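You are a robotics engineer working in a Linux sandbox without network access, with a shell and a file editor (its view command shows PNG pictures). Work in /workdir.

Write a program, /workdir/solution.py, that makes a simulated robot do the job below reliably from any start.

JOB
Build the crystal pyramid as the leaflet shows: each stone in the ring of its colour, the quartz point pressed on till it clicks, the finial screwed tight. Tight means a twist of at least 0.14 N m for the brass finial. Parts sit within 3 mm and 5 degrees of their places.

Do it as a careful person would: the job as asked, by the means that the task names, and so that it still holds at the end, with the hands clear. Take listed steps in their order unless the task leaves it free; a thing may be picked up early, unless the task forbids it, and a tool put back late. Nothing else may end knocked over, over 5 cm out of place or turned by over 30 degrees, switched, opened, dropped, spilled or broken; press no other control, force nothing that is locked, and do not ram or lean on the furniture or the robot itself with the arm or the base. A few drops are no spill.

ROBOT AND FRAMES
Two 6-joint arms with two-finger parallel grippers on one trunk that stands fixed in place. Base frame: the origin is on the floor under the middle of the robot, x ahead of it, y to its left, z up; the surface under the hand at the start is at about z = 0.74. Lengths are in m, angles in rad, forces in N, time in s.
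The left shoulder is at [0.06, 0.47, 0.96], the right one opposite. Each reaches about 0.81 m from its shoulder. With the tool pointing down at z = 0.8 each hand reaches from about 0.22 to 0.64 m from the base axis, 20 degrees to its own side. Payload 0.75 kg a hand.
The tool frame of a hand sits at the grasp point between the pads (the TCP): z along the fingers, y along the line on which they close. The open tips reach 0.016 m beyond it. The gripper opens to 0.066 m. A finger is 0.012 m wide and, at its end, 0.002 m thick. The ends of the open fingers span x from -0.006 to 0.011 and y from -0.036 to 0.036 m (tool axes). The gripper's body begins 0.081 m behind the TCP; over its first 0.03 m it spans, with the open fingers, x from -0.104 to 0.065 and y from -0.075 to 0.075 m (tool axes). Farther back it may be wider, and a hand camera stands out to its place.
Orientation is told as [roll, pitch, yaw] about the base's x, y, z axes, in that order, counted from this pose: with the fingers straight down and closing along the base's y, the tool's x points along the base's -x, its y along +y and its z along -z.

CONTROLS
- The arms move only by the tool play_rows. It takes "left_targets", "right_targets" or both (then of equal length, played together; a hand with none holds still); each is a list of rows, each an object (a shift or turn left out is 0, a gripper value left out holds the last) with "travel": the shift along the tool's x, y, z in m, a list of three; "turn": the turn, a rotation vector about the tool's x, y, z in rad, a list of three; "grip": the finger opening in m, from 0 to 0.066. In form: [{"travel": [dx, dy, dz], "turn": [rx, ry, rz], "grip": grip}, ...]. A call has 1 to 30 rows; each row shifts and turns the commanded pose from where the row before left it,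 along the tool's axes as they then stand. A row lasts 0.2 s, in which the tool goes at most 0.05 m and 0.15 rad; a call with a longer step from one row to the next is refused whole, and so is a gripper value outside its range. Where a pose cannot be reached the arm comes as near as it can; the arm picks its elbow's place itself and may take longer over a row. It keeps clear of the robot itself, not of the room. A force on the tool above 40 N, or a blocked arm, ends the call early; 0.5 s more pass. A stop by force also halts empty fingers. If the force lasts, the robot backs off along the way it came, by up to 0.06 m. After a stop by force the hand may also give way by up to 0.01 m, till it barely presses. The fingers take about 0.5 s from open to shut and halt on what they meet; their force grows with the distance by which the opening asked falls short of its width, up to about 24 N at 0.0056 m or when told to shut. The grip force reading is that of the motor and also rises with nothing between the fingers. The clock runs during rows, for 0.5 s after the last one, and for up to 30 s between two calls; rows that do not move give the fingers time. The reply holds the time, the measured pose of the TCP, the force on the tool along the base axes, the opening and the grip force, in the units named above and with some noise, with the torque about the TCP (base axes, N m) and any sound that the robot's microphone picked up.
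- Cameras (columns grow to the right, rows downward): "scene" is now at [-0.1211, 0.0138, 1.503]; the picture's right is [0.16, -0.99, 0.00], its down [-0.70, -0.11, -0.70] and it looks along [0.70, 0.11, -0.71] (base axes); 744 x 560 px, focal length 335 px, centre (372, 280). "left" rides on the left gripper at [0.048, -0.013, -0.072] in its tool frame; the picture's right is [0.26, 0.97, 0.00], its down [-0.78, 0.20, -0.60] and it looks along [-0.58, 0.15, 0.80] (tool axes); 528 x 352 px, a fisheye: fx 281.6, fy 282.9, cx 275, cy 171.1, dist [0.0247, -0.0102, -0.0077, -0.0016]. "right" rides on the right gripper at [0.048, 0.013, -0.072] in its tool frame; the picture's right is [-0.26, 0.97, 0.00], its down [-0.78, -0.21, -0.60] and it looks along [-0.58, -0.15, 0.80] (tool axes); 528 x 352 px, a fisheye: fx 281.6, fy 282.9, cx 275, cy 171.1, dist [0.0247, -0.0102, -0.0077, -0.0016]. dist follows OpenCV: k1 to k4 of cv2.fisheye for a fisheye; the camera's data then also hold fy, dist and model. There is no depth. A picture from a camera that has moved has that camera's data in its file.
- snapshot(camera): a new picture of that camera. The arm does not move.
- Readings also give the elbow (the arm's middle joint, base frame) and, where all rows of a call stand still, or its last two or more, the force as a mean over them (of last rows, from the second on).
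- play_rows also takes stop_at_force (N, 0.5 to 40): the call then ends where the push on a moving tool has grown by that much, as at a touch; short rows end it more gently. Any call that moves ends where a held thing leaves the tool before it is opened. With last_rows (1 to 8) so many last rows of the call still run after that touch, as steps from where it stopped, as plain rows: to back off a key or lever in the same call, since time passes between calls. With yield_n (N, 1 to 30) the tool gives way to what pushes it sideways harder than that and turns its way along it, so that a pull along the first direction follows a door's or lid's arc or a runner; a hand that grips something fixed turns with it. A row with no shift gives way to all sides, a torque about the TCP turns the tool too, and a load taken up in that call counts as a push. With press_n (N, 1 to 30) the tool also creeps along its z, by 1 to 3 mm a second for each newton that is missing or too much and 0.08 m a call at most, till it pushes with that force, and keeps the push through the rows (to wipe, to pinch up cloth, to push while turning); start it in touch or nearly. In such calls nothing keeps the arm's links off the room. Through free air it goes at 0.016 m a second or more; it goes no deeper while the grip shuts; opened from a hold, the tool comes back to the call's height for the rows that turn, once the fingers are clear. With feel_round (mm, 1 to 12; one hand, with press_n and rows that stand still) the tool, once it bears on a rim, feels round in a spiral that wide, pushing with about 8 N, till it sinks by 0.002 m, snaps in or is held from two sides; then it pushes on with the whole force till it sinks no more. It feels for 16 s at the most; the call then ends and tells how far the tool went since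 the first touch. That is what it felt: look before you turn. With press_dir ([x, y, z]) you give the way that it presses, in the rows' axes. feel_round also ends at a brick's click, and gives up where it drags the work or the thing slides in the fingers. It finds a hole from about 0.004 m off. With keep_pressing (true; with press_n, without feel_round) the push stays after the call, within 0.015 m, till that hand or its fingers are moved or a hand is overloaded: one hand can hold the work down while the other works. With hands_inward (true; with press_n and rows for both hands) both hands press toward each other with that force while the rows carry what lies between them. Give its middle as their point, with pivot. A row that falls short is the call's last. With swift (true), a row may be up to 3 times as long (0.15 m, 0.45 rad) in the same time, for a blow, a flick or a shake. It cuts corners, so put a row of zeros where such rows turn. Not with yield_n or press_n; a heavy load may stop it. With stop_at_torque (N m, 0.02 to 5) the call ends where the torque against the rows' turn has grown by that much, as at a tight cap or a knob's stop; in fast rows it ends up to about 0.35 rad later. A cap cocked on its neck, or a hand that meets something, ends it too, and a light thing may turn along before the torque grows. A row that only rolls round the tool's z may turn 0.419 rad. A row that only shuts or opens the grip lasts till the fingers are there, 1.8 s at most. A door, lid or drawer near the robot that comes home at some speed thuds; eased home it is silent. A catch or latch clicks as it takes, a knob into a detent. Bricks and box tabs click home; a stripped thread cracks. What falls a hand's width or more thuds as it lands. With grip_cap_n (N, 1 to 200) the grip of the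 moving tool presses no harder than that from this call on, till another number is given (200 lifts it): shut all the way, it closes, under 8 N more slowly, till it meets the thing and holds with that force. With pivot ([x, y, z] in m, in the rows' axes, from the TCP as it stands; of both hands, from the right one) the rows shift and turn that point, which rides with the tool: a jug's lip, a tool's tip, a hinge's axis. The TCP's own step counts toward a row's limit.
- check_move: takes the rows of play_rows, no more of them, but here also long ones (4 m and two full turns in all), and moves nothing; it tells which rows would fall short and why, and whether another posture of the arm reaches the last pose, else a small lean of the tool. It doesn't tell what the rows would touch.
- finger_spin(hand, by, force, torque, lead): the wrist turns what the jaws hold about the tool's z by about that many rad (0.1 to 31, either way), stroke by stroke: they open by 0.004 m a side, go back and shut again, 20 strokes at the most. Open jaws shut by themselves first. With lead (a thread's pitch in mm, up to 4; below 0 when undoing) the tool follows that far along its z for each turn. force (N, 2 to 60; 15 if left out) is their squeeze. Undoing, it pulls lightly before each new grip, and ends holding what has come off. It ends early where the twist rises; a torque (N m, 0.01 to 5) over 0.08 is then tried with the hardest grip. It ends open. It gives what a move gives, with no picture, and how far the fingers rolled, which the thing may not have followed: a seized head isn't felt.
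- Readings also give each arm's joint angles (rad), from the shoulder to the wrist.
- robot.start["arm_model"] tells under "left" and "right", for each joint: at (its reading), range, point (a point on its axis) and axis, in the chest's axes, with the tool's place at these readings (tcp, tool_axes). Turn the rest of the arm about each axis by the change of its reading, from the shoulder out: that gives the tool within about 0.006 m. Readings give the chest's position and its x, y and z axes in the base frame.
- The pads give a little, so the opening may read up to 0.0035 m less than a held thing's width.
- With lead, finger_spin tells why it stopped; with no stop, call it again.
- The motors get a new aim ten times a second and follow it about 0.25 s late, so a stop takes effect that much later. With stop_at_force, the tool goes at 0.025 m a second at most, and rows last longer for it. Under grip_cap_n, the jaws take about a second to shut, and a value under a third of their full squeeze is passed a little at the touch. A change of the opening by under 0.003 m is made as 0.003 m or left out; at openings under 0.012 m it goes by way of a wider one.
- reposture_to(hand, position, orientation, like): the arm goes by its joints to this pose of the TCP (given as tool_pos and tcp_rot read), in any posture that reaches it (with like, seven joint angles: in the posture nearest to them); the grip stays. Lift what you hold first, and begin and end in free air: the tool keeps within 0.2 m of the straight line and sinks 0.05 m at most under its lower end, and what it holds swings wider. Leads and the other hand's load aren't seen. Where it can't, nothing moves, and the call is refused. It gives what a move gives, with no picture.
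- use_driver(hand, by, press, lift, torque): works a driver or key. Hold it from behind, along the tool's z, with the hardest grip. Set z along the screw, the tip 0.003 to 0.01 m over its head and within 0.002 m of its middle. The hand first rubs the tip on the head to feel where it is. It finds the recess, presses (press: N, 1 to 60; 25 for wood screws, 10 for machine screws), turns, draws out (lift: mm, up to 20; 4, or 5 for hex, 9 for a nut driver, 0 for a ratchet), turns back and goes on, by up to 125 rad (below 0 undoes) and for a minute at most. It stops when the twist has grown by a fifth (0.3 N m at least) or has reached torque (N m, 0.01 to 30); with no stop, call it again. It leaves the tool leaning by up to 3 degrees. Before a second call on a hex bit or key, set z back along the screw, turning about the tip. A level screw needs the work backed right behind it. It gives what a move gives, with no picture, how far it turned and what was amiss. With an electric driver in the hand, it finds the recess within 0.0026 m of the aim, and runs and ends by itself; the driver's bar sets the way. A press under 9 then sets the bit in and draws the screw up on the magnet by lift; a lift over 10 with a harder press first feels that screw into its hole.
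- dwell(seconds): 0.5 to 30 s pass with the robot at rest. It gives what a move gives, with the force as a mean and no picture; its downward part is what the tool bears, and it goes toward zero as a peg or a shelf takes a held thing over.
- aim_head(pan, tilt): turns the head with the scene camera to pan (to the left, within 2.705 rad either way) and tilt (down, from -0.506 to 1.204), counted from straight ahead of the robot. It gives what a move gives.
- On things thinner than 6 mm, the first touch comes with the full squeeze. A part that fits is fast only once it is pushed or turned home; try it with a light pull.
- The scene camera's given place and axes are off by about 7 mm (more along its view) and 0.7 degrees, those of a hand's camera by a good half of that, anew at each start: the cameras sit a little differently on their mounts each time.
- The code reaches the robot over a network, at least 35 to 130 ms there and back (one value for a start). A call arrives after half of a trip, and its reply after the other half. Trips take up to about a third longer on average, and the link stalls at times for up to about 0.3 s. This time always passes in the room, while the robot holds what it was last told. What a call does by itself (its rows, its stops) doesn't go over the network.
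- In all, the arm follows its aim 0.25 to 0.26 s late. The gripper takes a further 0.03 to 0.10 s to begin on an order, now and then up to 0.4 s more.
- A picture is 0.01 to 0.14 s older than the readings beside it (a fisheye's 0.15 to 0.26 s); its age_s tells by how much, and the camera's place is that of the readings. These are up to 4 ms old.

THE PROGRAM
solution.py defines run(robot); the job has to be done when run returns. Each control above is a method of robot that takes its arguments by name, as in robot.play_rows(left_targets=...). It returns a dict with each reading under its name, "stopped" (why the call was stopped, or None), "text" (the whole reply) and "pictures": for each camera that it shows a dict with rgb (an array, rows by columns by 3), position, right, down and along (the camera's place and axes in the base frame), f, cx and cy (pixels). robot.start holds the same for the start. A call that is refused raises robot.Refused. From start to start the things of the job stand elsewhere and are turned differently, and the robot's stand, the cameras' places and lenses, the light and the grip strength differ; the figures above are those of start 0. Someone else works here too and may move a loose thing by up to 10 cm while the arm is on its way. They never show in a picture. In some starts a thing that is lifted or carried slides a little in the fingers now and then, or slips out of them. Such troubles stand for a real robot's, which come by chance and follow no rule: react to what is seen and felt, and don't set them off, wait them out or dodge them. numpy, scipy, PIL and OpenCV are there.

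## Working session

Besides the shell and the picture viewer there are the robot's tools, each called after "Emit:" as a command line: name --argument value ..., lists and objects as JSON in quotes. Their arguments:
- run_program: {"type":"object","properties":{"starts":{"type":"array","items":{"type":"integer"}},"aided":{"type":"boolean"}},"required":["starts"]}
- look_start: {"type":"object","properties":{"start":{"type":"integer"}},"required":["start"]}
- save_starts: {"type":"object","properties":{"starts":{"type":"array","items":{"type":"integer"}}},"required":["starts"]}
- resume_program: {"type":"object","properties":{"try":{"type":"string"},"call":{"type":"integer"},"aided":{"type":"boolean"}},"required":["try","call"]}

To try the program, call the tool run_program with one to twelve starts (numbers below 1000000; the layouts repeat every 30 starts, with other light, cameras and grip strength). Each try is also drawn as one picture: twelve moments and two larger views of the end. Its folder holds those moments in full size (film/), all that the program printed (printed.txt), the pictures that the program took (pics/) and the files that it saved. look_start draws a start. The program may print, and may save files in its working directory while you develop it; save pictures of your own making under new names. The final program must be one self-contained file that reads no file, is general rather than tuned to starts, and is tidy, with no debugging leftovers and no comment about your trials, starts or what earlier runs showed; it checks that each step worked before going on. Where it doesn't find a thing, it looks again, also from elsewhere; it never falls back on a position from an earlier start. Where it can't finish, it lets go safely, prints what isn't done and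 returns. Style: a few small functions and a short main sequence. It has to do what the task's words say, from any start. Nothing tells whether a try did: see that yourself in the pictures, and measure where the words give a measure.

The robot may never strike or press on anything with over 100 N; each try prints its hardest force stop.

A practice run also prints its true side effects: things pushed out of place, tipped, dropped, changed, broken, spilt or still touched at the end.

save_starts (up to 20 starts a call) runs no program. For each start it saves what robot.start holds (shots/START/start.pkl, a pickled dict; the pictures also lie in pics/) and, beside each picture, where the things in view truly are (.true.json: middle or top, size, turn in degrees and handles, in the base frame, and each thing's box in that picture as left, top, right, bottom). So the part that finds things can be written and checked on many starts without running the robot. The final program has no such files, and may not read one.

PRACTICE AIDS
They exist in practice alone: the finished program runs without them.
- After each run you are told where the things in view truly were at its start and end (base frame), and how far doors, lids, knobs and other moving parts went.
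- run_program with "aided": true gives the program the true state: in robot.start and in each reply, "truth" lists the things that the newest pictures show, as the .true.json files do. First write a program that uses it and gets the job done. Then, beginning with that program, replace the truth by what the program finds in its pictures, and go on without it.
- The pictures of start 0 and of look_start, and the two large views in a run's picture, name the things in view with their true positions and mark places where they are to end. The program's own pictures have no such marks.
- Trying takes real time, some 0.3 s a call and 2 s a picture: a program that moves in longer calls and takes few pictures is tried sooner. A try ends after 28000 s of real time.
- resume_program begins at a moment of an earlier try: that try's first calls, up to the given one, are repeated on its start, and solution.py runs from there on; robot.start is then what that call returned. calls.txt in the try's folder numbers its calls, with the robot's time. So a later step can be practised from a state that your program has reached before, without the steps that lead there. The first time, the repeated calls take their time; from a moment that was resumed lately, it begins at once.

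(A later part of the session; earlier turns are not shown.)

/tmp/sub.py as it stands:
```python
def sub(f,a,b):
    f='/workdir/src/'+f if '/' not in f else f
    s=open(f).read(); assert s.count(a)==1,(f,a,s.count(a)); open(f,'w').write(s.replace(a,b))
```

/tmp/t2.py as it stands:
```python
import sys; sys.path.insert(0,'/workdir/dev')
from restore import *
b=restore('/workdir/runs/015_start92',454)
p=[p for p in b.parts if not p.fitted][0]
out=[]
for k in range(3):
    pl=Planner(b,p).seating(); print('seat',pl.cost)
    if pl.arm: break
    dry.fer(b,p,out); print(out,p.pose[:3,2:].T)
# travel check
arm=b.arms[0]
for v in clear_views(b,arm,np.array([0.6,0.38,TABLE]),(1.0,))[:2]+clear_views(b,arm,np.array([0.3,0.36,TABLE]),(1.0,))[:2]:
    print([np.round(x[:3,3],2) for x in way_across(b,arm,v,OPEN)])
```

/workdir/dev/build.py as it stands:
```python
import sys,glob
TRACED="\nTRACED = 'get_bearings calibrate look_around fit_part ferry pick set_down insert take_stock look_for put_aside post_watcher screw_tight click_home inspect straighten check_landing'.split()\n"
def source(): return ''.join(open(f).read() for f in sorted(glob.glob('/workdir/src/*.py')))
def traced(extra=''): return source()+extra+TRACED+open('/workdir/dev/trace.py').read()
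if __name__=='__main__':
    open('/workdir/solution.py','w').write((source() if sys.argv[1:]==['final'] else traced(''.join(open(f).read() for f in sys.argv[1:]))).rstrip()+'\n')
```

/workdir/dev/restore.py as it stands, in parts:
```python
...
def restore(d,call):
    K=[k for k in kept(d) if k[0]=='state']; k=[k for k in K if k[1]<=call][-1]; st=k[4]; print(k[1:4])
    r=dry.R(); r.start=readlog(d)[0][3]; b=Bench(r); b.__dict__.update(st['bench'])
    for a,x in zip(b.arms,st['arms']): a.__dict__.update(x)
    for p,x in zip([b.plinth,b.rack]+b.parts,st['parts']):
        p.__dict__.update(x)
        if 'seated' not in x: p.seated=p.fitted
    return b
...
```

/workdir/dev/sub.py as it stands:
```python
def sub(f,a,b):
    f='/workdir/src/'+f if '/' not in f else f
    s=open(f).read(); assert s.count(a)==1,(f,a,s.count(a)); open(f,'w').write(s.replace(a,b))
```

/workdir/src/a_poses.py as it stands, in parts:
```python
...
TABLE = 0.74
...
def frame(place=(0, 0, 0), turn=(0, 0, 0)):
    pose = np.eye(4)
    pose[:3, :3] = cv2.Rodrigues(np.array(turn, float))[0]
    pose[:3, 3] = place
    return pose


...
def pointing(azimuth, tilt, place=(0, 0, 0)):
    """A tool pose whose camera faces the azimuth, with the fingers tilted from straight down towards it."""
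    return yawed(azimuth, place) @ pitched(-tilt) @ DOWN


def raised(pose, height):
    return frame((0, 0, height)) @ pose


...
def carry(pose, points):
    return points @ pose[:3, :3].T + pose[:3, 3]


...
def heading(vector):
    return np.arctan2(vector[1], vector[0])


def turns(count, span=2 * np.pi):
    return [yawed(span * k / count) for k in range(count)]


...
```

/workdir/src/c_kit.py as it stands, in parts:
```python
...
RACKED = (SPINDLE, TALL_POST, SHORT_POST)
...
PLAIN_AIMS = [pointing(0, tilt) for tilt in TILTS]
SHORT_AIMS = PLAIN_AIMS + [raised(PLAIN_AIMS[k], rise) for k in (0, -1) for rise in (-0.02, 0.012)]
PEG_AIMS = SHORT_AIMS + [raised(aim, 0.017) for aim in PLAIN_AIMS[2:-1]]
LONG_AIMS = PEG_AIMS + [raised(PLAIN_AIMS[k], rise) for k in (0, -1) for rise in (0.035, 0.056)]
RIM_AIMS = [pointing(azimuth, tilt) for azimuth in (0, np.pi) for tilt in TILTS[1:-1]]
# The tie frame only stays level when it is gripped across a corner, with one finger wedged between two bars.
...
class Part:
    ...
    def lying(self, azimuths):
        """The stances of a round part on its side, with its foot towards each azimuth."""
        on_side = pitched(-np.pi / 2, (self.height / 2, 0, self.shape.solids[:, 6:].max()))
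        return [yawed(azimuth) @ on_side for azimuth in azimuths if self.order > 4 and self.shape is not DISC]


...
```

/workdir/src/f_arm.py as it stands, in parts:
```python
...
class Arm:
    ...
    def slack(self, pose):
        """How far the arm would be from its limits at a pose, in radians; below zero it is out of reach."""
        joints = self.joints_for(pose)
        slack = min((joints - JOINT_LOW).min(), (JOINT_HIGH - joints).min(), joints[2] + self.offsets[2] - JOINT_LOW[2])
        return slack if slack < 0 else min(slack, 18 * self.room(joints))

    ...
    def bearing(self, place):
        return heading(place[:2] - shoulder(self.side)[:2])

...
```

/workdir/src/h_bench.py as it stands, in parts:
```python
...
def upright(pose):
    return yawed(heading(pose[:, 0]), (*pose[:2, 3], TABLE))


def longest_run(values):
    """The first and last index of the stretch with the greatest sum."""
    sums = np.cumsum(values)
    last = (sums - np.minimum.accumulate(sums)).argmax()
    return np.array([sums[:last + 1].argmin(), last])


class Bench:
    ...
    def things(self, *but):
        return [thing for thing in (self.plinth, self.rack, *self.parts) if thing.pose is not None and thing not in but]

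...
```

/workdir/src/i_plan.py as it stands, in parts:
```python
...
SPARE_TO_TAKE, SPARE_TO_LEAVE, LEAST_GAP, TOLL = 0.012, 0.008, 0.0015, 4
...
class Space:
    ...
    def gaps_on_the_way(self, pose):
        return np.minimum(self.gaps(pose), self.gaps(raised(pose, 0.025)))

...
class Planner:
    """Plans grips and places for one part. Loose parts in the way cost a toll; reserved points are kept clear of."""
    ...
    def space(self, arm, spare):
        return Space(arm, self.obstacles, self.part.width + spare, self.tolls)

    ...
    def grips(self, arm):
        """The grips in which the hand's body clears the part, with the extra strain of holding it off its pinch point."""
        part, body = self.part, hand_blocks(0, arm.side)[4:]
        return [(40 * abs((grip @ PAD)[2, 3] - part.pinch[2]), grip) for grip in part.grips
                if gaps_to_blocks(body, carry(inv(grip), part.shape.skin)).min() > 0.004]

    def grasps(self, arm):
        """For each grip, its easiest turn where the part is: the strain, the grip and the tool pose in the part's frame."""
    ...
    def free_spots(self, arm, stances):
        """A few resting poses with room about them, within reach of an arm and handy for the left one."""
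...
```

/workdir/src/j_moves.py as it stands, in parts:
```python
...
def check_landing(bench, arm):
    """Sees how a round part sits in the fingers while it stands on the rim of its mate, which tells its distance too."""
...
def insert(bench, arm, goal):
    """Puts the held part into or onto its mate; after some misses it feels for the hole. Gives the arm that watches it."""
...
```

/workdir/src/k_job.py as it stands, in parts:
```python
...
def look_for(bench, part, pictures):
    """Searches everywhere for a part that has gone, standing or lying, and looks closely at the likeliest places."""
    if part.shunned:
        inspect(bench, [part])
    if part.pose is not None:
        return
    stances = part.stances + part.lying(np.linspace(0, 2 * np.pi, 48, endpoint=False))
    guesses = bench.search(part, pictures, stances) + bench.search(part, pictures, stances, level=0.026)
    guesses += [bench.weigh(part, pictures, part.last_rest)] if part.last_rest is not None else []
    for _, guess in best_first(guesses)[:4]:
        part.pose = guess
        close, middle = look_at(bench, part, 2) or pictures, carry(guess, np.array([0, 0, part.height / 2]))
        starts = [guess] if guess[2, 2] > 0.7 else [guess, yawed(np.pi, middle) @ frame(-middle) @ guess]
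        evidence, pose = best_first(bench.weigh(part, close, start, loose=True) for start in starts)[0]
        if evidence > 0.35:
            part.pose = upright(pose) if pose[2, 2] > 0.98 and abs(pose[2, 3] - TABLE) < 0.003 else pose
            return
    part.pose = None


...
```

View /tmp/v.png

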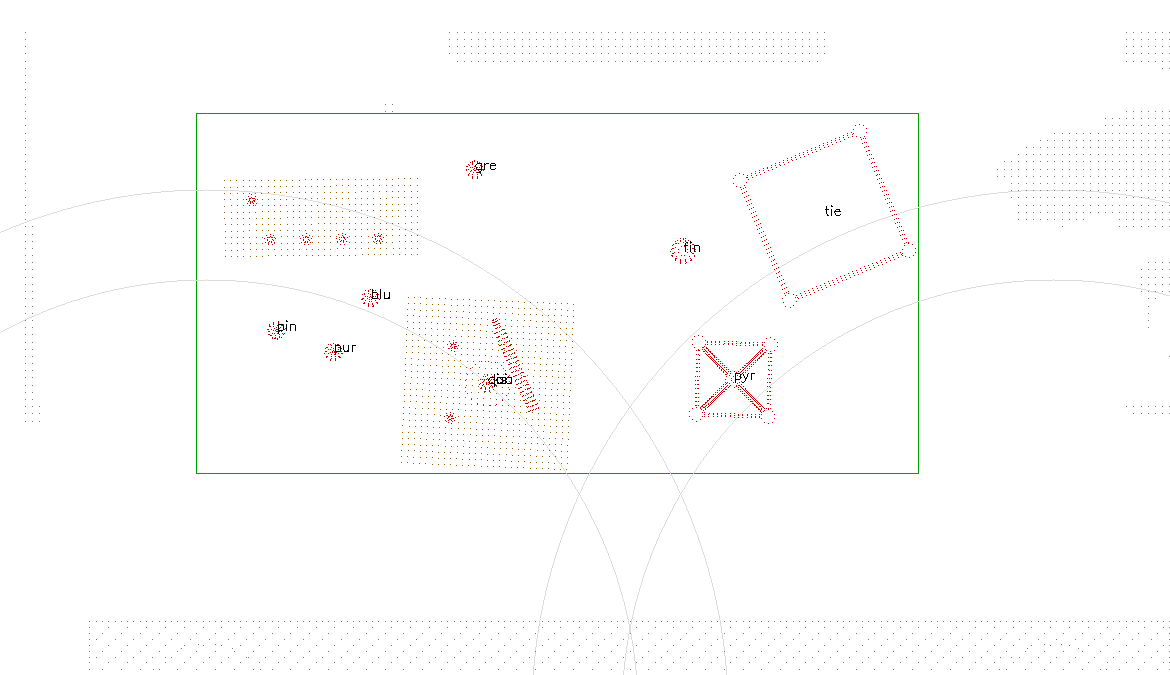

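```bash
cd /workdir && python3 - <<'E'
import sys; sys.path.insert(0,'dev')
from sub import sub
s=open('src/c_kit.py').read()
a=s.index('SHORT_AIMS ='); b=s.index('RIM_AIMS =')
s=s[:a]+'''ACROSS_AIMS = [pointing(0, tilt) @ frame((0, 0, -0.003)) for tilt in (-np.pi / 2, np.pi / 2)]
SHORT_AIMS = PLAIN_AIMS + [raised(aim, rise) for aim in ACROSS_AIMS for rise in (-0.02, 0.012)]
PEG_AIMS = SHORT_AIMS + [raised(aim, 0.017) for aim in PLAIN_AIMS[2:-1]]
LONG_AIMS = PEG_AIMS + [raised(aim, rise) for aim in ACROSS_AIMS for rise in (0.035, 0.056)]
'''+s[b:]
open('src/c_kit.py','w').write(s)
E
python3 /tmp/t2.py | head -8
```

```text
(454, 'take_stock', '')
seat inf
['F-INF[0.39 0.11]'] [[ 0.91  0.4  -0.06]
 [ 0.39  0.11  0.77]]
seat inf
['F-INF[0.39 0.11]', 'F-INF[0.39 0.11]'] [[ 0.91  0.4  -0.06]
 [ 0.39  0.11  0.77]]
seat inf
```

```bash
cd /workdir && cat > /tmp/t3.py <<'E'
import sys; sys.path.insert(0,'/workdir/dev')
from restore import *
b=restore('/workdir/runs/015_start92',454)
p=[p for p in b.parts if not p.fitted][0]
P=Planner(b,p,4)
for arm in b.arms:
    G=P.grasps(arm); print(arm.name,[(round(c,1),round(np.degrees(np.arcsin(-g[2,0]))),round(g[2,3],3)) for c,g,_ in G])
    st=p.lying([b.arms[0].bearing(p.pose[:3,3])]); S_=P.free_spots(arm,st); print([(round(c,1),s[:2,3]) for c,s in S_])
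    for c,s in S_: print(P.best(arm,G,s).cost)
arm=b.arms[0]; sp=P.space(arm,SPARE_TO_TAKE); names=['clutter']+[t.name for t in b.things(p)]+['table']
for extra,grip in P.grips(arm)[12:16]+P.grips(arm)[-4:]:
    best=[]
    for t in turns(24):
        pose=p.pose@t@grip
        if abs(pose[2,1])>0.35 or pose[2,2]>-0.5: continue
        g=sp.gaps_on_the_way(pose); best.append((round(float(pose[2,1]),2),round(float(g.min()*1e3),1),names[g.argmin()],round(float(arm.slack(pose)),2),round(float(arm.slack(raised(pose,0.04))),2)))
    print(round(np.degrees(np.arcsin(-grip[2,0]))),round(extra,1),best)
E
python3 /tmp/t3.py | sed 's/np.float64//g'
```

```text
(454, 'take_stock', '')
left []
[((1.5), array([0.42, 0.38])), ((1.5), array([0.44, 0.42])), ((1.6), array([0.42, 0.29])), ((1.6), array([0.51, 0.45])), ((1.6), array([0.46, 0.46])), ((2.0), array([0.41, 0.46]))]
inf
inf
inf
inf
inf
inf
right []
[((7.7), array([0.41, 0.28])), ((8.2), array([ 0.4 , -0.04])), ((8.4), array([0.46, 0.27])), ((8.5), array([0.41, 0.33])), ((9.2), array([0.42, 0.38])), ((10.2), array([0.42, 0.42]))]
inf
inf
inf
inf
inf
inf
-90 0.8 [(-0.0, -5.9, 'quartz point', 0.48, 0.54), (-0.26, 0.5, 'plinth', 0.28, 0.34), (0.25, -11.6, 'tall post', 0.45, 0.54)]
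-90 0.5 [(-0.0, -10.1, 'quartz point', 0.43, 0.5), (-0.26, -0.9, 'plinth', 0.23, 0.29), (0.25, -10.4, 'quartz point', 0.49, 0.58)]
90 0.8 [(-0.25, -13.5, 'tall post', 0.45, 0.55), (0.0, -3.6, 'quartz point', 0.47, 0.54), (0.26, 0.5, 'plinth', 0.28, 0.34)]
90 0.5 [(-0.25, -10.4, 'quartz point', 0.49, 0.58), (0.0, -10.1, 'quartz point', 0.43, 0.49), (0.26, -0.9, 'plinth', 0.22, 0.28)]
-90 1.4 [(-0.0, -7.3, 'quartz point', 0.4, 0.46), (-0.26, -0.3, 'plinth', 0.18, 0.24), (0.25, -8.2, 'quartz point', 0.52, 0.61)]
-90 2.2 [(-0.0, 0.2, 'plinth', 0.36, 0.42), (-0.26, 0.4, 'plinth', 0.13, 0.18), (0.25, -9.7, 'tall post', 0.5, 0.57)]
90 1.4 [(-0.25, -9.7, 'quartz point', 0.53, 0.6), (0.0, -9.1, 'quartz point', 0.39, 0.46), (0.26, -0.5, 'plinth', 0.18, 0.23)]
90 2.2 [(-0.25, -9.7, 'tall post', 0.49, 0.57), (0.0, 0.2, 'plinth', 0.36, 0.42), (0.26, 0.4, 'plinth', 0.12, 0.17)]
```

```bash
cd /workdir && python3 - <<'E'
import sys; sys.path.insert(0,'dev')
from sub import sub
sub('k_job.py',"            part.pose = upright(pose) if pose[2, 2] > 0.98 and abs(pose[2, 3] - TABLE) < 0.003 else pose\n","            part.pose = rested(part, pose)\n")
sub('h_bench.py','''def longest_run(''','''def rested(part, pose):
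    """The pose, made quite upright or level if the part nearly stands on the table, or a peg nearly lies on it or on the plinth."""
    middle = carry(pose, np.array([0, 0, part.height / 2]))
    for level in (TABLE, TABLE + 0.026):
        if part.shape in RACKED and abs(pose[2, 2]) < 0.1 and abs(middle[2] - part.width / 2 - level) < 0.004:
            return frame((*middle[:2], level)) @ part.lying([heading(-pose[:, 2])])[0]
    return upright(pose) if pose[2, 2] > 0.98 and abs(pose[2, 3] - TABLE) < 0.003 else pose


def longest_run(''')
E
sed -i 's/^out=\[\]/p.pose=rested(p,p.pose); out=[]/' /tmp/t2.py; python3 /tmp/t2.py | head -12
```

```text
(454, 'take_stock', '')
seat inf
['Fl9.0/90'] [[-0.67  0.74  0.  ]
 [ 0.51  0.45  0.75]]
seat inf
['Fl9.0/90', 'Fl5.2/-45'] [[0.   0.   1.  ]
 [0.47 0.47 0.74]]
seat 1.8634197871174532
[array([0.32, 0.14, 0.89]), array([0.44, 0.38, 1.  ])]
[array([0.32, 0.14, 0.89]), array([0.52, 0.37, 1.  ])]
[array([0.32, 0.14, 0.9 ]), array([0.27, 0.52, 1.  ])]
[array([0.32, 0.14, 0.9 ]), array([0.26, 0.52, 1.  ])]
```

```bash
cd /workdir && python3 dev/build.py && cp -r src old/src3
```

```text
(no output)
```

Emit:
run_program --starts '[123,124,126,127,128,130,131,132,134,135,137,138]'

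```text
start 123: the program ran to its end; ended at 2033 s after 1073 calls; force stops 0; side effects: none; picture: runs/017_start123/film.png
truly, at the start (base frame, m): walnut plinth middle [0.516, -0.015, 0.753], turned -95.0 degrees; tall copper post middle [0.582, 0.315, 0.803], turned -90.0 degrees; tall copper post middle [0.582, 0.275, 0.803], turned -90.0 degrees; tall copper post middle [0.582, 0.235, 0.803], turned -90.0 degrees; tall copper post middle [0.582, 0.195, 0.803], turned -90.0 degrees; short copper post middle [0.538, 0.295, 0.778], turned -90.0 degrees; short copper post middle [0.538, 0.255, 0.778], turned -90.0 degrees; short copper post middle [0.538, 0.215, 0.778], turned -90.0 degrees; short copper post middle [0.538, 0.175, 0.778], turned -90.0 degrees; brass spindle middle [0.582, 0.155, 0.776], turned -90.0 degrees; black spiral disc middle [0.355, 0.018, 0.745], turned 152.0 degrees; copper coil middle [0.424, -0.264, 0.752], turned 3.0 degrees; purple stone middle [0.433, 0.126, 0.755], turned 1.0 degrees; green stone middle [0.429, 0.362, 0.755], turned -67.0 degrees; blue stone middle [0.283, 0.163, 0.755], turned 75.0 degrees; pink stone middle [0.341, -0.122, 0.755], turned -131.0 degrees
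truly, at the end (base frame, m): walnut plinth middle [0.377, 0.178, 0.753], turned -93.0 degrees; tall copper post middle [0.415, 0.137, 0.806], turned -9.0 degrees; tall copper post middle [0.335, 0.141, 0.806], turned 41.0 degrees; tall copper post middle [0.339, 0.22, 0.806], turned 141.0 degrees; tall copper post middle [0.419, 0.216, 0.806], turned 32.0 degrees; short copper post middle [0.445, 0.102, 0.781], turned -106.0 degrees; short copper post middle [0.301, 0.111, 0.781], turned 42.0 degrees; short copper post middle [0.309, 0.254, 0.781], turned -47.0 degrees; short copper post middle [0.453, 0.246, 0.781], turned -135.0 degrees; black spiral disc middle [0.377, 0.179, 0.771], turned 43.0 degrees; copper coil middle [0.377, 0.179, 0.788], turned 32.0 degrees; purple stone middle [0.317, 0.181, 0.772], turned 177.0 degrees; green stone middle [0.373, 0.119, 0.772], turned 137.0 degrees; blue stone middle [0.436, 0.175, 0.772], turned 28.0 degrees; pink stone middle [0.381, 0.238, 0.772], turned -166.0 degrees; copper tie frame middle [0.377, 0.178, 0.806], turned -3.0 degrees
Trouble: the coil is not to be seen.
Trouble: the purple stone sits askew in the fingers.
The pyramid is built.

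start 124: the program ran to its end; ended at 1019 s after 499 calls; force stops 0; side effects: none; picture: runs/017_start124/film.png
truly, at the start (base frame, m): walnut plinth middle [0.5, -0.02, 0.753], turned -90.0 degrees; tall copper post middle [0.582, 0.315, 0.803], turned -90.0 degrees; tall copper post middle [0.582, 0.275, 0.803], turned -90.0 degrees; tall copper post middle [0.582, 0.235, 0.803], turned -90.0 degrees; tall copper post middle [0.582, 0.195, 0.803], turned -90.0 degrees; short copper post middle [0.538, 0.295, 0.778], turned -90.0 degrees; short copper post middle [0.538, 0.255, 0.778], turned -90.0 degrees; short copper post middle [0.538, 0.215, 0.778], turned -90.0 degrees; short copper post middle [0.538, 0.175, 0.778], turned -90.0 degrees; brass spindle middle [0.582, 0.155, 0.776], turned -90.0 degrees; black spiral disc middle [0.401, -0.172, 0.745], turned 85.0 degrees; copper coil middle [0.335, 0.119, 0.752], turned -7.0 degrees; purple stone middle [0.289, 0.123, 0.755], turned -107.0 degrees; green stone middle [0.481, 0.259, 0.755], turned 141.0 degrees; blue stone middle [0.362, 0.056, 0.755], turned -141.0 degrees; pink stone middle [0.585, 0.098, 0.755], turned 176.0 degrees
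truly, at the end (base frame, m): walnut plinth middle [0.369, 0.183, 0.767], turned -129.0 degrees; tall copper post middle [0.582, 0.315, 0.803], turned -90.0 degrees; tall copper post middle [0.397, 0.304, 0.797], turned 162.0 degrees; tall copper post middle [0.374, 0.234, 0.826], turned 85.0 degrees; tall copper post middle [0.435, 0.184, 0.813], turned -4.0 degrees; short copper post middle [0.538, 0.295, 0.778], turned -90.0 degrees; short copper post middle [0.538, 0.255, 0.778], turned -90.0 degrees; short copper post middle [0.538, 0.215, 0.778], turned -90.0 degrees; short copper post middle [0.538, 0.175, 0.778], turned -90.0 degrees; black spiral disc middle [0.373, 0.181, 0.785], turned -14.0 degrees; copper coil middle [0.376, 0.18, 0.801], turned 26.0 degrees; purple stone middle [0.331, 0.283, 0.756], turned -167.0 degrees; green stone middle [0.481, 0.259, 0.755], turned 141.0 degrees; blue stone middle [0.452, 0.337, 0.755], turned 70.0 degrees; pink stone middle [0.585, 0.098, 0.755], turned 176.0 degrees; copper tie frame middle [0.553, -0.322, 0.746], turned 171.0 degrees
Trouble: the plinth is not where it was.
Trouble: left hand out of reach, approached as far as the arm can.
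Trouble: left hand out of reach, approached as far as the arm can.
Trouble: the plinth is not where it was.
Trouble: the plinth is not where it was.
Trouble: the plinth is not where it was.
Not done: tall post, tall post, blue stone, pink stone, purple stone, green stone, short post, short post, short post, short post, tie frame, pyramid frame, finial.

start 126: the program ran to its end; ended at 1643 s after 860 calls; force stops 0; side effects: none; picture: runs/017_start126/film.png
truly, at the start (base frame, m): walnut plinth middle [0.457, -0.006, 0.753], turned -84.0 degrees; tall copper post middle [0.532, 0.365, 0.803], turned -90.0 degrees; tall copper post middle [0.532, 0.325, 0.803], turned -90.0 degrees; tall copper post middle [0.532, 0.285, 0.803], turned -90.0 degrees; tall copper post middle [0.532, 0.245, 0.803], turned -90.0 degrees; short copper post middle [0.488, 0.345, 0.778], turned -90.0 degrees; short copper post middle [0.488, 0.305, 0.778], turned -90.0 degrees; short copper post middle [0.488, 0.265, 0.778], turned -90.0 degrees; short copper post middle [0.488, 0.225, 0.778], turned -90.0 degrees; brass spindle middle [0.532, 0.205, 0.776], turned -90.0 degrees; black spiral disc middle [0.298, 0.015, 0.745], turned -35.0 degrees; copper coil middle [0.598, -0.081, 0.752], turned -42.0 degrees; purple stone middle [0.685, 0.244, 0.755], turned -124.0 degrees; green stone middle [0.335, 0.27, 0.755], turned 18.0 degrees; blue stone middle [0.38, 0.216, 0.755], turned -54.0 degrees; pink stone middle [0.581, 0.299, 0.755], turned -104.0 degrees
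truly, at the end (base frame, m): walnut plinth middle [0.341, 0.101, 0.753], turned -87.0 degrees; tall copper post middle [0.383, 0.063, 0.806], turned 26.0 degrees; tall copper post middle [0.304, 0.058, 0.806], turned -141.0 degrees; tall copper post middle [0.299, 0.138, 0.806], turned 133.0 degrees; tall copper post middle [0.379, 0.143, 0.806], turned 45.0 degrees; short copper post middle [0.417, 0.032, 0.781], turned -55.0 degrees; short copper post middle [0.273, 0.025, 0.781], turned 50.0 degrees; short copper post middle [0.266, 0.169, 0.781], turned -43.0 degrees; short copper post middle [0.41, 0.176, 0.781], turned -132.0 degrees; black spiral disc middle [0.342, 0.101, 0.771], turned 87.0 degrees; copper coil middle [0.342, 0.101, 0.788], turned -9.0 degrees; purple stone middle [0.282, 0.097, 0.772], turned -40.0 degrees; green stone middle [0.345, 0.04, 0.772], turned 50.0 degrees; blue stone middle [0.402, 0.103, 0.772], turned 129.0 degrees; pink stone middle [0.338, 0.161, 0.772], turned 168.0 degrees; copper tie frame middle [0.342, 0.101, 0.806], turned 3.0 degrees
Trouble: the spindle is not to be seen.
The pyramid is built.

start 127: the program ran to its end; ended at 1428 s after 605 calls; force stops 0; side effects: none; picture: runs/017_start127/film.png
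truly, at the start (base frame, m): walnut plinth middle [0.392, 0.057, 0.753], turned -92.0 degrees; tall copper post middle [0.482, 0.365, 0.803], turned -90.0 degrees; tall copper post middle [0.482, 0.325, 0.803], turned -90.0 degrees; tall copper post middle [0.482, 0.285, 0.803], turned -90.0 degrees; tall copper post middle [0.482, 0.245, 0.803], turned -90.0 degrees; short copper post middle [0.438, 0.345, 0.778], turned -90.0 degrees; short copper post middle [0.438, 0.305, 0.778], turned -90.0 degrees; short copper post middle [0.438, 0.265, 0.778], turned -90.0 degrees; short copper post middle [0.438, 0.225, 0.778], turned -90.0 degrees; brass spindle middle [0.482, 0.205, 0.776], turned -90.0 degrees; black spiral disc middle [0.215, 0.173, 0.745], turned 24.0 degrees; copper coil middle [0.396, 0.233, 0.752], turned -96.0 degrees; purple stone middle [0.552, 0.064, 0.755], turned 78.0 degrees; green stone middle [0.541, 0.244, 0.755], turned 164.0 degrees; blue stone middle [0.292, 0.266, 0.755], turned -77.0 degrees; pink stone middle [0.406, 0.464, 0.755], turned -128.0 degrees
truly, at the end (base frame, m): walnut plinth middle [0.31, 0.113, 0.753], turned -89.0 degrees; tall copper post middle [0.335, 0.086, 0.814], turned 12.0 degrees; tall copper post middle [0.27, 0.073, 0.806], turned -134.0 degrees; tall copper post middle [0.269, 0.153, 0.806], turned 136.0 degrees; tall copper post middle [0.349, 0.154, 0.806], turned 45.0 degrees; short copper post middle [0.438, 0.345, 0.778], turned -90.0 degrees; short copper post middle [0.438, 0.305, 0.778], turned -90.0 degrees; short copper post middle [0.438, 0.265, 0.778], turned -90.0 degrees; short copper post middle [0.438, 0.225, 0.778], turned -90.0 degrees; black spiral disc middle [0.31, 0.113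, 0.771], turned -109.0 degrees; copper coil middle [0.31, 0.113, 0.788], turned -33.0 degrees; purple stone middle [0.552, 0.064, 0.755], turned 78.0 degrees; green stone middle [0.541, 0.244, 0.755], turned 164.0 degrees; blue stone middle [0.292, 0.266, 0.755], turned -77.0 degrees; pink stone middle [0.406, 0.464, 0.755], turned -128.0 degrees; copper tie frame middle [0.556, -0.218, 0.746], turned 90.0 degrees
Trouble: the coil has moved.
Trouble: the tall post has moved.
Trouble: the tall post is not to be seen.
Trouble: the tall post is not to be seen.
Trouble: the tall post is not to be seen.
Trouble: the tall post is not where it was.
Trouble: the tall post is not where it was.
Not done: tall post, blue stone, pink stone, purple stone, green stone, short post, short post, short post, short post, tie frame, pyramid frame, finial.

start 128: the program ran to its end; ended at 1891 s after 943 calls; force stops 0; side effects: none; picture: runs/017_start128/film.png
truly, at the start (base frame, m): walnut plinth middle [0.55, 0.08, 0.753], turned -90.0 degrees; tall copper post middle [0.632, 0.415, 0.803], turned -90.0 degrees; tall copper post middle [0.632, 0.375, 0.803], turned -90.0 degrees; tall copper post middle [0.632, 0.335, 0.803], turned -90.0 degrees; tall copper post middle [0.632, 0.295, 0.803], turned -90.0 degrees; short copper post middle [0.588, 0.395, 0.778], turned -90.0 degrees; short copper post middle [0.588, 0.355, 0.778], turned -90.0 degrees; short copper post middle [0.588, 0.315, 0.778], turned -90.0 degrees; short copper post middle [0.588, 0.275, 0.778], turned -90.0 degrees; brass spindle middle [0.632, 0.255, 0.776], turned -90.0 degrees; black spiral disc middle [0.691, 0.194, 0.745], turned 170.0 degrees; copper coil middle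 [0.51, -0.098, 0.752], turned -7.0 degrees; purple stone middle [0.398, 0.167, 0.755], turned -76.0 degrees; green stone middle [0.531, 0.213, 0.755], turned -129.0 degrees; blue stone middle [0.523, 0.556, 0.755], turned 83.0 degrees; pink stone middle [0.435, 0.332, 0.755], turned -130.0 degrees
truly, at the end (base frame, m): walnut plinth middle [0.43, 0.192, 0.753], turned -98.0 degrees; tall copper post middle [0.464, 0.147, 0.806], turned 168.0 degrees; tall copper post middle [0.384, 0.158, 0.806], turned -99.0 degrees; tall copper post middle [0.396, 0.238, 0.806], turned 133.0 degrees; tall copper post middle [0.475, 0.226, 0.806], turned 88.0 degrees; short copper post middle [0.491, 0.111, 0.781], turned 171.0 degrees; short copper post middle [0.348, 0.131, 0.781], turned -98.0 degrees; short copper post middle [0.369, 0.274, 0.781], turned -53.0 degrees; short copper post middle [0.511, 0.253, 0.781], turned 127.0 degrees; black spiral disc middle [0.43, 0.193, 0.771], turned 0.0 degrees; copper coil middle [0.43, 0.193, 0.788], turned -58.0 degrees; purple stone middle [0.371, 0.2, 0.772], turned 22.0 degrees; green stone middle [0.421, 0.132, 0.772], turned -77.0 degrees; blue stone middle [0.489, 0.184, 0.772], turned -136.0 degrees; pink stone middle [0.439, 0.251, 0.772], turned -120.0 degrees; copper tie frame middle [0.43, 0.192, 0.806], turned 172.0 degrees
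Trouble: the coil is not to be seen.
The pyramid is built.

start 130: the program ran to its end; ended at 1718 s after 879 calls; force stops 0; side effects: none; picture: runs/017_start130/film.png
truly, at the start (base frame, m): walnut plinth middle [0.488, -0.023, 0.753], turned 173.0 degrees; tall copper post middle [0.532, 0.315, 0.803], turned -90.0 degrees; tall copper post middle [0.532, 0.275, 0.803], turned -90.0 degrees; tall copper post middle [0.532, 0.235, 0.803], turned -90.0 degrees; tall copper post middle [0.532, 0.195, 0.803], turned -90.0 degrees; short copper post middle [0.488, 0.295, 0.778], turned -90.0 degrees; short copper post middle [0.488, 0.255, 0.778], turned -90.0 degrees; short copper post middle [0.488, 0.215, 0.778], turned -90.0 degrees; short copper post middle [0.488, 0.175, 0.778], turned -90.0 degrees; brass spindle middle [0.532, 0.155, 0.776], turned -90.0 degrees; black spiral disc middle [0.228, 0.084, 0.745], turned 7.0 degrees; copper coil middle [0.291, 0.19, 0.752], turned -134.0 degrees; purple stone middle [0.324, -0.032, 0.755], turned -27.0 degrees; green stone middle [0.34, 0.11, 0.755], turned 21.0 degrees; blue stone middle [0.332, 0.331, 0.755], turned 93.0 degrees; pink stone middle [0.412, 0.307, 0.755], turned 129.0 degrees
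truly, at the end (base frame, m): walnut plinth middle [0.339, 0.112, 0.753], turned 174.0 degrees; tall copper post middle [0.295, 0.076, 0.806], turned -88.0 degrees; tall copper post middle [0.304, 0.156, 0.806], turned 117.0 degrees; tall copper post middle [0.383, 0.147, 0.806], turned 36.0 degrees; tall copper post middle [0.375, 0.068, 0.806], turned -22.0 degrees; short copper post middle [0.26, 0.048, 0.781], turned 98.0 degrees; short copper post middle [0.276, 0.191, 0.781], turned -52.0 degrees; short copper post middle [0.419, 0.175, 0.781], turned -142.0 degrees; short copper post middle [0.403, 0.032, 0.781], turned 112.0 degrees; black spiral disc middle [0.339, 0.112, 0.771], turned -58.0 degrees; copper coil middle [0.339, 0.112, 0.788], turned 99.0 degrees; purple stone middle [0.345, 0.171, 0.772], turned -140.0 degrees; green stone middle [0.28, 0.118, 0.772], turned 88.0 degrees; blue stone middle [0.332, 0.053, 0.772], turned 130.0 degrees; pink stone middle [0.398, 0.105, 0.772], turned -147.0 degrees; copper tie frame middle [0.339, 0.111, 0.806], turned 83.0 degrees
Trouble: the disc has moved.
The pyramid is built.

start 131: the program ran to its end; ended at 1716 s after 902 calls; force stops 0; side effects: none; picture: runs/017_start131/film.png
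truly, at the start (base frame, m): walnut plinth middle [0.501, -0.003, 0.753], turned 95.0 degrees; tall copper post middle [0.532, 0.315, 0.803], turned -90.0 degrees; tall copper post middle [0.532, 0.275, 0.803], turned -90.0 degrees; tall copper post middle [0.532, 0.235, 0.803], turned -90.0 degrees; tall copper post middle [0.532, 0.195, 0.803], turned -90.0 degrees; short copper post middle [0.488, 0.295, 0.778], turned -90.0 degrees; short copper post middle [0.488, 0.255, 0.778], turned -90.0 degrees; short copper post middle [0.488, 0.215, 0.778], turned -90.0 degrees; short copper post middle [0.488, 0.175, 0.778], turned -90.0 degrees; brass spindle middle [0.532, 0.155, 0.776], turned -90.0 degrees; black spiral disc middle [0.413, 0.288, 0.745], turned -7.0 degrees; copper coil middle [0.255, -0.298, 0.752], turned 4.0 degrees; purple stone middle [0.444, 0.433, 0.755], turned 43.0 degrees; green stone middle [0.358, 0.149, 0.755], turned -80.0 degrees; blue stone middle [0.309, 0.13, 0.755], turned 93.0 degrees; pink stone middle [0.239, -0.068, 0.755], turned 124.0 degrees
truly, at the end (base frame, m): walnut plinth middle [0.34, 0.111, 0.753], turned 90.0 degrees; tall copper post middle [0.299, 0.151, 0.806], turned -170.0 degrees; tall copper post middle [0.379, 0.152, 0.806], turned 56.0 degrees; tall copper post middle [0.38, 0.072, 0.806], turned -14.0 degrees; tall copper post middle [0.3, 0.07, 0.806], turned -146.0 degrees; short copper post middle [0.267, 0.182, 0.781], turned 125.0 degrees; short copper post middle [0.411, 0.184, 0.781], turned -135.0 degrees; short copper post middle [0.412, 0.039, 0.781], turned 146.0 degrees; short copper post middle [0.268, 0.038, 0.781], turned 34.0 degrees; black spiral disc middle [0.34, 0.111, 0.771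], turned 24.0 degrees; copper coil middle [0.34, 0.111, 0.788], turned -114.0 degrees; purple stone middle [0.401, 0.107, 0.775], turned 168.0 degrees; green stone middle [0.34, 0.17, 0.772], turned -108.0 degrees; blue stone middle [0.28, 0.11, 0.772], turned 108.0 degrees; pink stone middle [0.341, 0.052, 0.772], turned 47.0 degrees; copper tie frame middle [0.34, 0.111, 0.806], turned 0.0 degrees
Trouble: the coil is not to be seen.
The pyramid is built.

start 132: the program ran to its end; ended at 1580 s after 853 calls; force stops 0; side effects: none; picture: runs/017_start132/film.png
truly, at the start (base frame, m): walnut plinth middle [0.484, 0.067, 0.753], turned -9.0 degrees; tall copper post middle [0.532, 0.415, 0.803], turned -90.0 degrees; tall copper post middle [0.532, 0.375, 0.803], turned -90.0 degrees; tall copper post middle [0.532, 0.335, 0.803], turned -90.0 degrees; tall copper post middle [0.532, 0.295, 0.803], turned -90.0 degrees; short copper post middle [0.488, 0.395, 0.778], turned -90.0 degrees; short copper post middle [0.488, 0.355, 0.778], turned -90.0 degrees; short copper post middle [0.488, 0.315, 0.778], turned -90.0 degrees; short copper post middle [0.488, 0.275, 0.778], turned -90.0 degrees; brass spindle middle [0.532, 0.255, 0.776], turned -90.0 degrees; black spiral disc middle [0.418, 0.265, 0.745], turned 8.0 degrees; copper coil middle [0.507, -0.067, 0.752], turned -1.0 degrees; purple stone middle [0.274, 0.338, 0.755], turned 70.0 degrees; green stone middle [0.283, 0.014, 0.755], turned -129.0 degrees; blue stone middle [0.219, 0.179, 0.755], turned 86.0 degrees; pink stone middle [0.268, 0.147, 0.755], turned -88.0 degrees
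truly, at the end (base frame, m): walnut plinth middle [0.403, 0.124, 0.753], turned -11.0 degrees; tall copper post middle [0.45, 0.156, 0.806], turned 88.0 degrees; tall copper post middle [0.435, 0.078, 0.806], turned 90.0 degrees; tall copper post middle [0.357, 0.092, 0.806], turned -137.0 degrees; tall copper post middle [0.371, 0.171, 0.806], turned 119.0 degrees; short copper post middle [0.488, 0.181, 0.781], turned 4.0 degrees; short copper post middle [0.46, 0.04, 0.781], turned 125.0 degrees; short copper post middle [0.319, 0.067, 0.781], turned 35.0 degrees; short copper post middle [0.346, 0.208, 0.781], turned -56.0 degrees; black spiral disc middle [0.403, 0.124, 0.771], turned -106.0 degrees; copper coil middle [0.403, 0.125, 0.788], turned 132.0 degrees; purple stone middle [0.392, 0.065, 0.772], turned 133.0 degrees; green stone middle [0.462, 0.113, 0.772], turned 56.0 degrees; blue stone middle [0.415, 0.184, 0.772], turned -22.0 degrees; pink stone middle [0.344, 0.136, 0.772], turned 6.0 degrees; copper tie frame middle [0.403, 0.125, 0.806], turned -101.0 degrees
Trouble: the blue stone does not go home.
The pyramid is built.

start 134: the program ran to its end; ended at 1777 s after 888 calls; force stops 0; side effects: none; picture: runs/017_start134/film.png
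truly, at the start (base frame, m): walnut plinth middle [0.501, 0.163, 0.753], turned -3.0 degrees; tall copper post middle [0.532, 0.465, 0.803], turned -90.0 degrees; tall copper post middle [0.532, 0.425, 0.803], turned -90.0 degrees; tall copper post middle [0.532, 0.385, 0.803], turned -90.0 degrees; tall copper post middle [0.532, 0.345, 0.803], turned -90.0 degrees; short copper post middle [0.488, 0.445, 0.778], turned -90.0 degrees; short copper post middle [0.488, 0.405, 0.778], turned -90.0 degrees; short copper post middle [0.488, 0.365, 0.778], turned -90.0 degrees; short copper post middle [0.488, 0.325, 0.778], turned -90.0 degrees; brass spindle middle [0.532, 0.305, 0.776], turned -90.0 degrees; black spiral disc middle [0.332, 0.133, 0.745], turned -3.0 degrees; copper coil middle [0.37, 0.33, 0.752], turned 46.0 degrees; purple stone middle [0.326, 0.434, 0.755], turned -85.0 degrees; green stone middle [0.536, -0.003, 0.755], turned -70.0 degrees; blue stone middle [0.433, 0.456, 0.755], turned -163.0 degrees; pink stone middle [0.403, 0.397, 0.755], turned -24.0 degrees
truly, at the end (base frame, m): walnut plinth middle [0.364, 0.156, 0.753], turned 1.0 degrees; tall copper post middle [0.404, 0.197, 0.806], turned 100.0 degrees; tall copper post middle [0.405, 0.117, 0.806], turned -16.0 degrees; tall copper post middle [0.325, 0.116, 0.806], turned -139.0 degrees; tall copper post middle [0.324, 0.196, 0.806], turned 127.0 degrees; short copper post middle [0.437, 0.085, 0.781], turned 166.0 degrees; short copper post middle [0.293, 0.084, 0.781], turned 46.0 degrees; short copper post middle [0.292, 0.228, 0.781], turned -41.0 degrees; black spiral disc middle [0.364, 0.157, 0.771], turned -129.0 degrees; copper coil middle [0.364, 0.157, 0.788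], turned -29.0 degrees; purple stone middle [0.365, 0.097, 0.772], turned 127.0 degrees; green stone middle [0.424, 0.157, 0.772], turned 156.0 degrees; blue stone middle [0.363, 0.216, 0.772], turned -176.0 degrees; pink stone middle [0.304, 0.156, 0.772], turned -101.0 degrees; copper tie frame middle [0.364, 0.156, 0.806], turned 1.0 degrees; pointed copper roof middle [0.365, 0.156, 0.888], turned -179.0 degrees
Trouble: the disc is not in the fingers.
Trouble: the pyramid frame is not in the fingers.
The pyramid is built.

start 135: the program ran to its end; ended at 1944 s after 996 calls; force stops 0; side effects: none; picture: runs/017_start135/film.png
truly, at the start (base frame, m): walnut plinth middle [0.545, 0.014, 0.753], turned 171.0 degrees; tall copper post middle [0.582, 0.365, 0.803], turned -90.0 degrees; tall copper post middle [0.582, 0.325, 0.803], turned -90.0 degrees; tall copper post middle [0.582, 0.285, 0.803], turned -90.0 degrees; tall copper post middle [0.582, 0.245, 0.803], turned -90.0 degrees; short copper post middle [0.538, 0.345, 0.778], turned -90.0 degrees; short copper post middle [0.538, 0.305, 0.778], turned -90.0 degrees; short copper post middle [0.538, 0.265, 0.778], turned -90.0 degrees; short copper post middle [0.538, 0.225, 0.778], turned -90.0 degrees; brass spindle middle [0.582, 0.205, 0.776], turned -90.0 degrees; black spiral disc middle [0.334, -0.183, 0.745], turned -178.0 degrees; copper coil middle [0.327, 0.153, 0.752], turned 20.0 degrees; purple stone middle [0.286, 0.262, 0.755], turned -76.0 degrees; green stone middle [0.628, 0.279, 0.755], turned -113.0 degrees; blue stone middle [0.377, 0.368, 0.755], turned -119.0 degrees; pink stone middle [0.384, 0.211, 0.755], turned -158.0 degrees
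truly, at the end (base frame, m): walnut plinth middle [0.387, 0.142, 0.753], turned 167.0 degrees; tall copper post middle [0.34, 0.112, 0.806], turned -94.0 degrees; tall copper post middle [0.357, 0.19, 0.806], turned 128.0 degrees; tall copper post middle [0.435, 0.173, 0.806], turned 42.0 degrees; tall copper post middle [0.418, 0.095, 0.806], turned -92.0 degrees; short copper post middle [0.302, 0.088, 0.781], turned 89.0 degrees; short copper post middle [0.333, 0.228, 0.781], turned -57.0 degrees; short copper post middle [0.473, 0.197, 0.781], turned -138.0 degrees; short copper post middle [0.442, 0.056, 0.781], turned 93.0 degrees; black spiral disc middle [0.388, 0.142, 0.771], turned 77.0 degrees; copper coil middle [0.387, 0.143, 0.788], turned 170.0 degrees; purple stone middle [0.4, 0.201, 0.772], turned -76.0 degrees; green stone middle [0.33, 0.156, 0.772], turned -116.0 degrees; blue stone middle [0.374, 0.084, 0.772], turned 79.0 degrees; pink stone middle [0.446, 0.129, 0.772], turned 74.0 degrees; copper tie frame middle [0.387, 0.142, 0.806], turned -13.0 degrees
Trouble: the pink stone has slipped out of the fingers.
Trouble: the quartz point is not where it was.
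Trouble: the green stone has slipped out of the fingers.
The pyramid is built.

start 137: the program ran to its end; ended at 1580 s after 798 calls; force stops 0; side effects: none; picture: runs/017_start137/film.png
truly, at the start (base frame, m): walnut plinth middle [0.492, -0.021, 0.753], turned -94.0 degrees; tall copper post middle [0.532, 0.315, 0.803], turned -90.0 degrees; tall copper post middle [0.532, 0.275, 0.803], turned -90.0 degrees; tall copper post middle [0.532, 0.235, 0.803], turned -90.0 degrees; tall copper post middle [0.532, 0.195, 0.803], turned -90.0 degrees; short copper post middle [0.488, 0.295, 0.778], turned -90.0 degrees; short copper post middle [0.488, 0.255, 0.778], turned -90.0 degrees; short copper post middle [0.488, 0.215, 0.778], turned -90.0 degrees; short copper post middle [0.488, 0.175, 0.778], turned -90.0 degrees; brass spindle middle [0.532, 0.155, 0.776], turned -90.0 degrees; black spiral disc middle [0.324, 0.121, 0.745], turned 36.0 degrees; copper coil middle [0.309, -0.34, 0.752], turned -167.0 degrees; purple stone middle [0.608, 0.32, 0.755], turned -70.0 degrees; green stone middle [0.594, 0.225, 0.755], turned -61.0 degrees; blue stone middle [0.427, 0.316, 0.755], turned -26.0 degrees; pink stone middle [0.271, -0.004, 0.755], turned -169.0 degrees
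truly, at the end (base frame, m): walnut plinth middle [0.344, 0.082, 0.753], turned -89.0 degrees; tall copper post middle [0.385, 0.043, 0.806], turned 29.0 degrees; tall copper post middle [0.305, 0.041, 0.806], turned -141.0 degrees; tall copper post middle [0.303, 0.121, 0.807], turned 127.0 degrees; tall copper post middle [0.383, 0.123, 0.807], turned 46.0 degrees; short copper post middle [0.417, 0.012, 0.781], turned -43.0 degrees; short copper post middle [0.273, 0.009, 0.781], turned 46.0 degrees; short copper post middle [0.27, 0.153, 0.781], turned -44.0 degrees; short copper post middle [0.415, 0.156, 0.781], turned -119.0 degrees; black spiral disc middle [0.344, 0.082, 0.771], turned -112.0 degrees; copper coil middle [0.344, 0.082, 0.788], turned 74.0 degrees; purple stone middle [0.285, 0.081, 0.772], turned -71.0 degrees; green stone middle [0.344, 0.023, 0.772], turned -75.0 degrees; blue stone middle [0.404, 0.084, 0.772], turned 65.0 degrees; pink stone middle [0.342, 0.143, 0.772], turned 72.0 degrees; copper tie frame middle [0.344, 0.082, 0.806], turned -179.0 degrees
Trouble: the coil is not to be seen.
The pyramid is built.

start 138: the program ran to its end; ended at 1652 s after 864 calls; force stops 0; side effects: none; picture: runs/017_start138/film.png
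truly, at the start (base frame, m): walnut plinth middle [0.436, -0.049, 0.753], turned -97.0 degrees; tall copper post middle [0.532, 0.315, 0.803], turned -90.0 degrees; tall copper post middle [0.532, 0.275, 0.803], turned -90.0 degrees; tall copper post middle [0.532, 0.235, 0.803], turned -90.0 degrees; tall copper post middle [0.532, 0.195, 0.803], turned -90.0 degrees; short copper post middle [0.488, 0.295, 0.778], turned -90.0 degrees; short copper post middle [0.488, 0.255, 0.778], turned -90.0 degrees; short copper post middle [0.488, 0.215, 0.778], turned -90.0 degrees; short copper post middle [0.488, 0.175, 0.778], turned -90.0 degrees; brass spindle middle [0.532, 0.155, 0.776], turned -90.0 degrees; black spiral disc middle [0.335, 0.183, 0.745], turned 6.0 degrees; copper coil middle [0.277, -0.084, 0.752], turned 101.0 degrees; purple stone middle [0.353, 0.239, 0.755], turned -179.0 degrees; green stone middle [0.368, 0.393, 0.755], turned 5.0 degrees; blue stone middle [0.605, 0.295, 0.755], turned -165.0 degrees; pink stone middle [0.303, 0.317, 0.755], turned 150.0 degrees
truly, at the end (base frame, m): walnut plinth middle [0.336, 0.106, 0.753], turned -94.0 degrees; tall copper post middle [0.374, 0.063, 0.806], turned -41.0 degrees; tall copper post middle [0.294, 0.068, 0.806], turned -145.0 degrees; tall copper post middle [0.299, 0.148, 0.806], turned 140.0 degrees; tall copper post middle [0.379, 0.143, 0.806], turned 31.0 degrees; short copper post middle [0.403, 0.029, 0.781], turned -139.0 degrees; short copper post middle [0.259, 0.039, 0.781], turned 40.0 degrees; short copper post middle [0.27, 0.183, 0.781], turned -49.0 degrees; short copper post middle [0.413, 0.172, 0.781], turned -139.0 degrees; black spiral disc middle [0.337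, 0.105, 0.771], turned -58.0 degrees; copper coil middle [0.337, 0.105, 0.788], turned -73.0 degrees; purple stone middle [0.277, 0.11, 0.772], turned 41.0 degrees; green stone middle [0.332, 0.046, 0.772], turned 15.0 degrees; blue stone middle [0.396, 0.102, 0.772], turned 26.0 degrees; pink stone middle [0.341, 0.165, 0.772], turned 161.0 degrees; copper tie frame middle [0.337, 0.106, 0.806], turned -4.0 degrees
Trouble: the purple stone sits askew in the fingers.
The pyramid is built.
```

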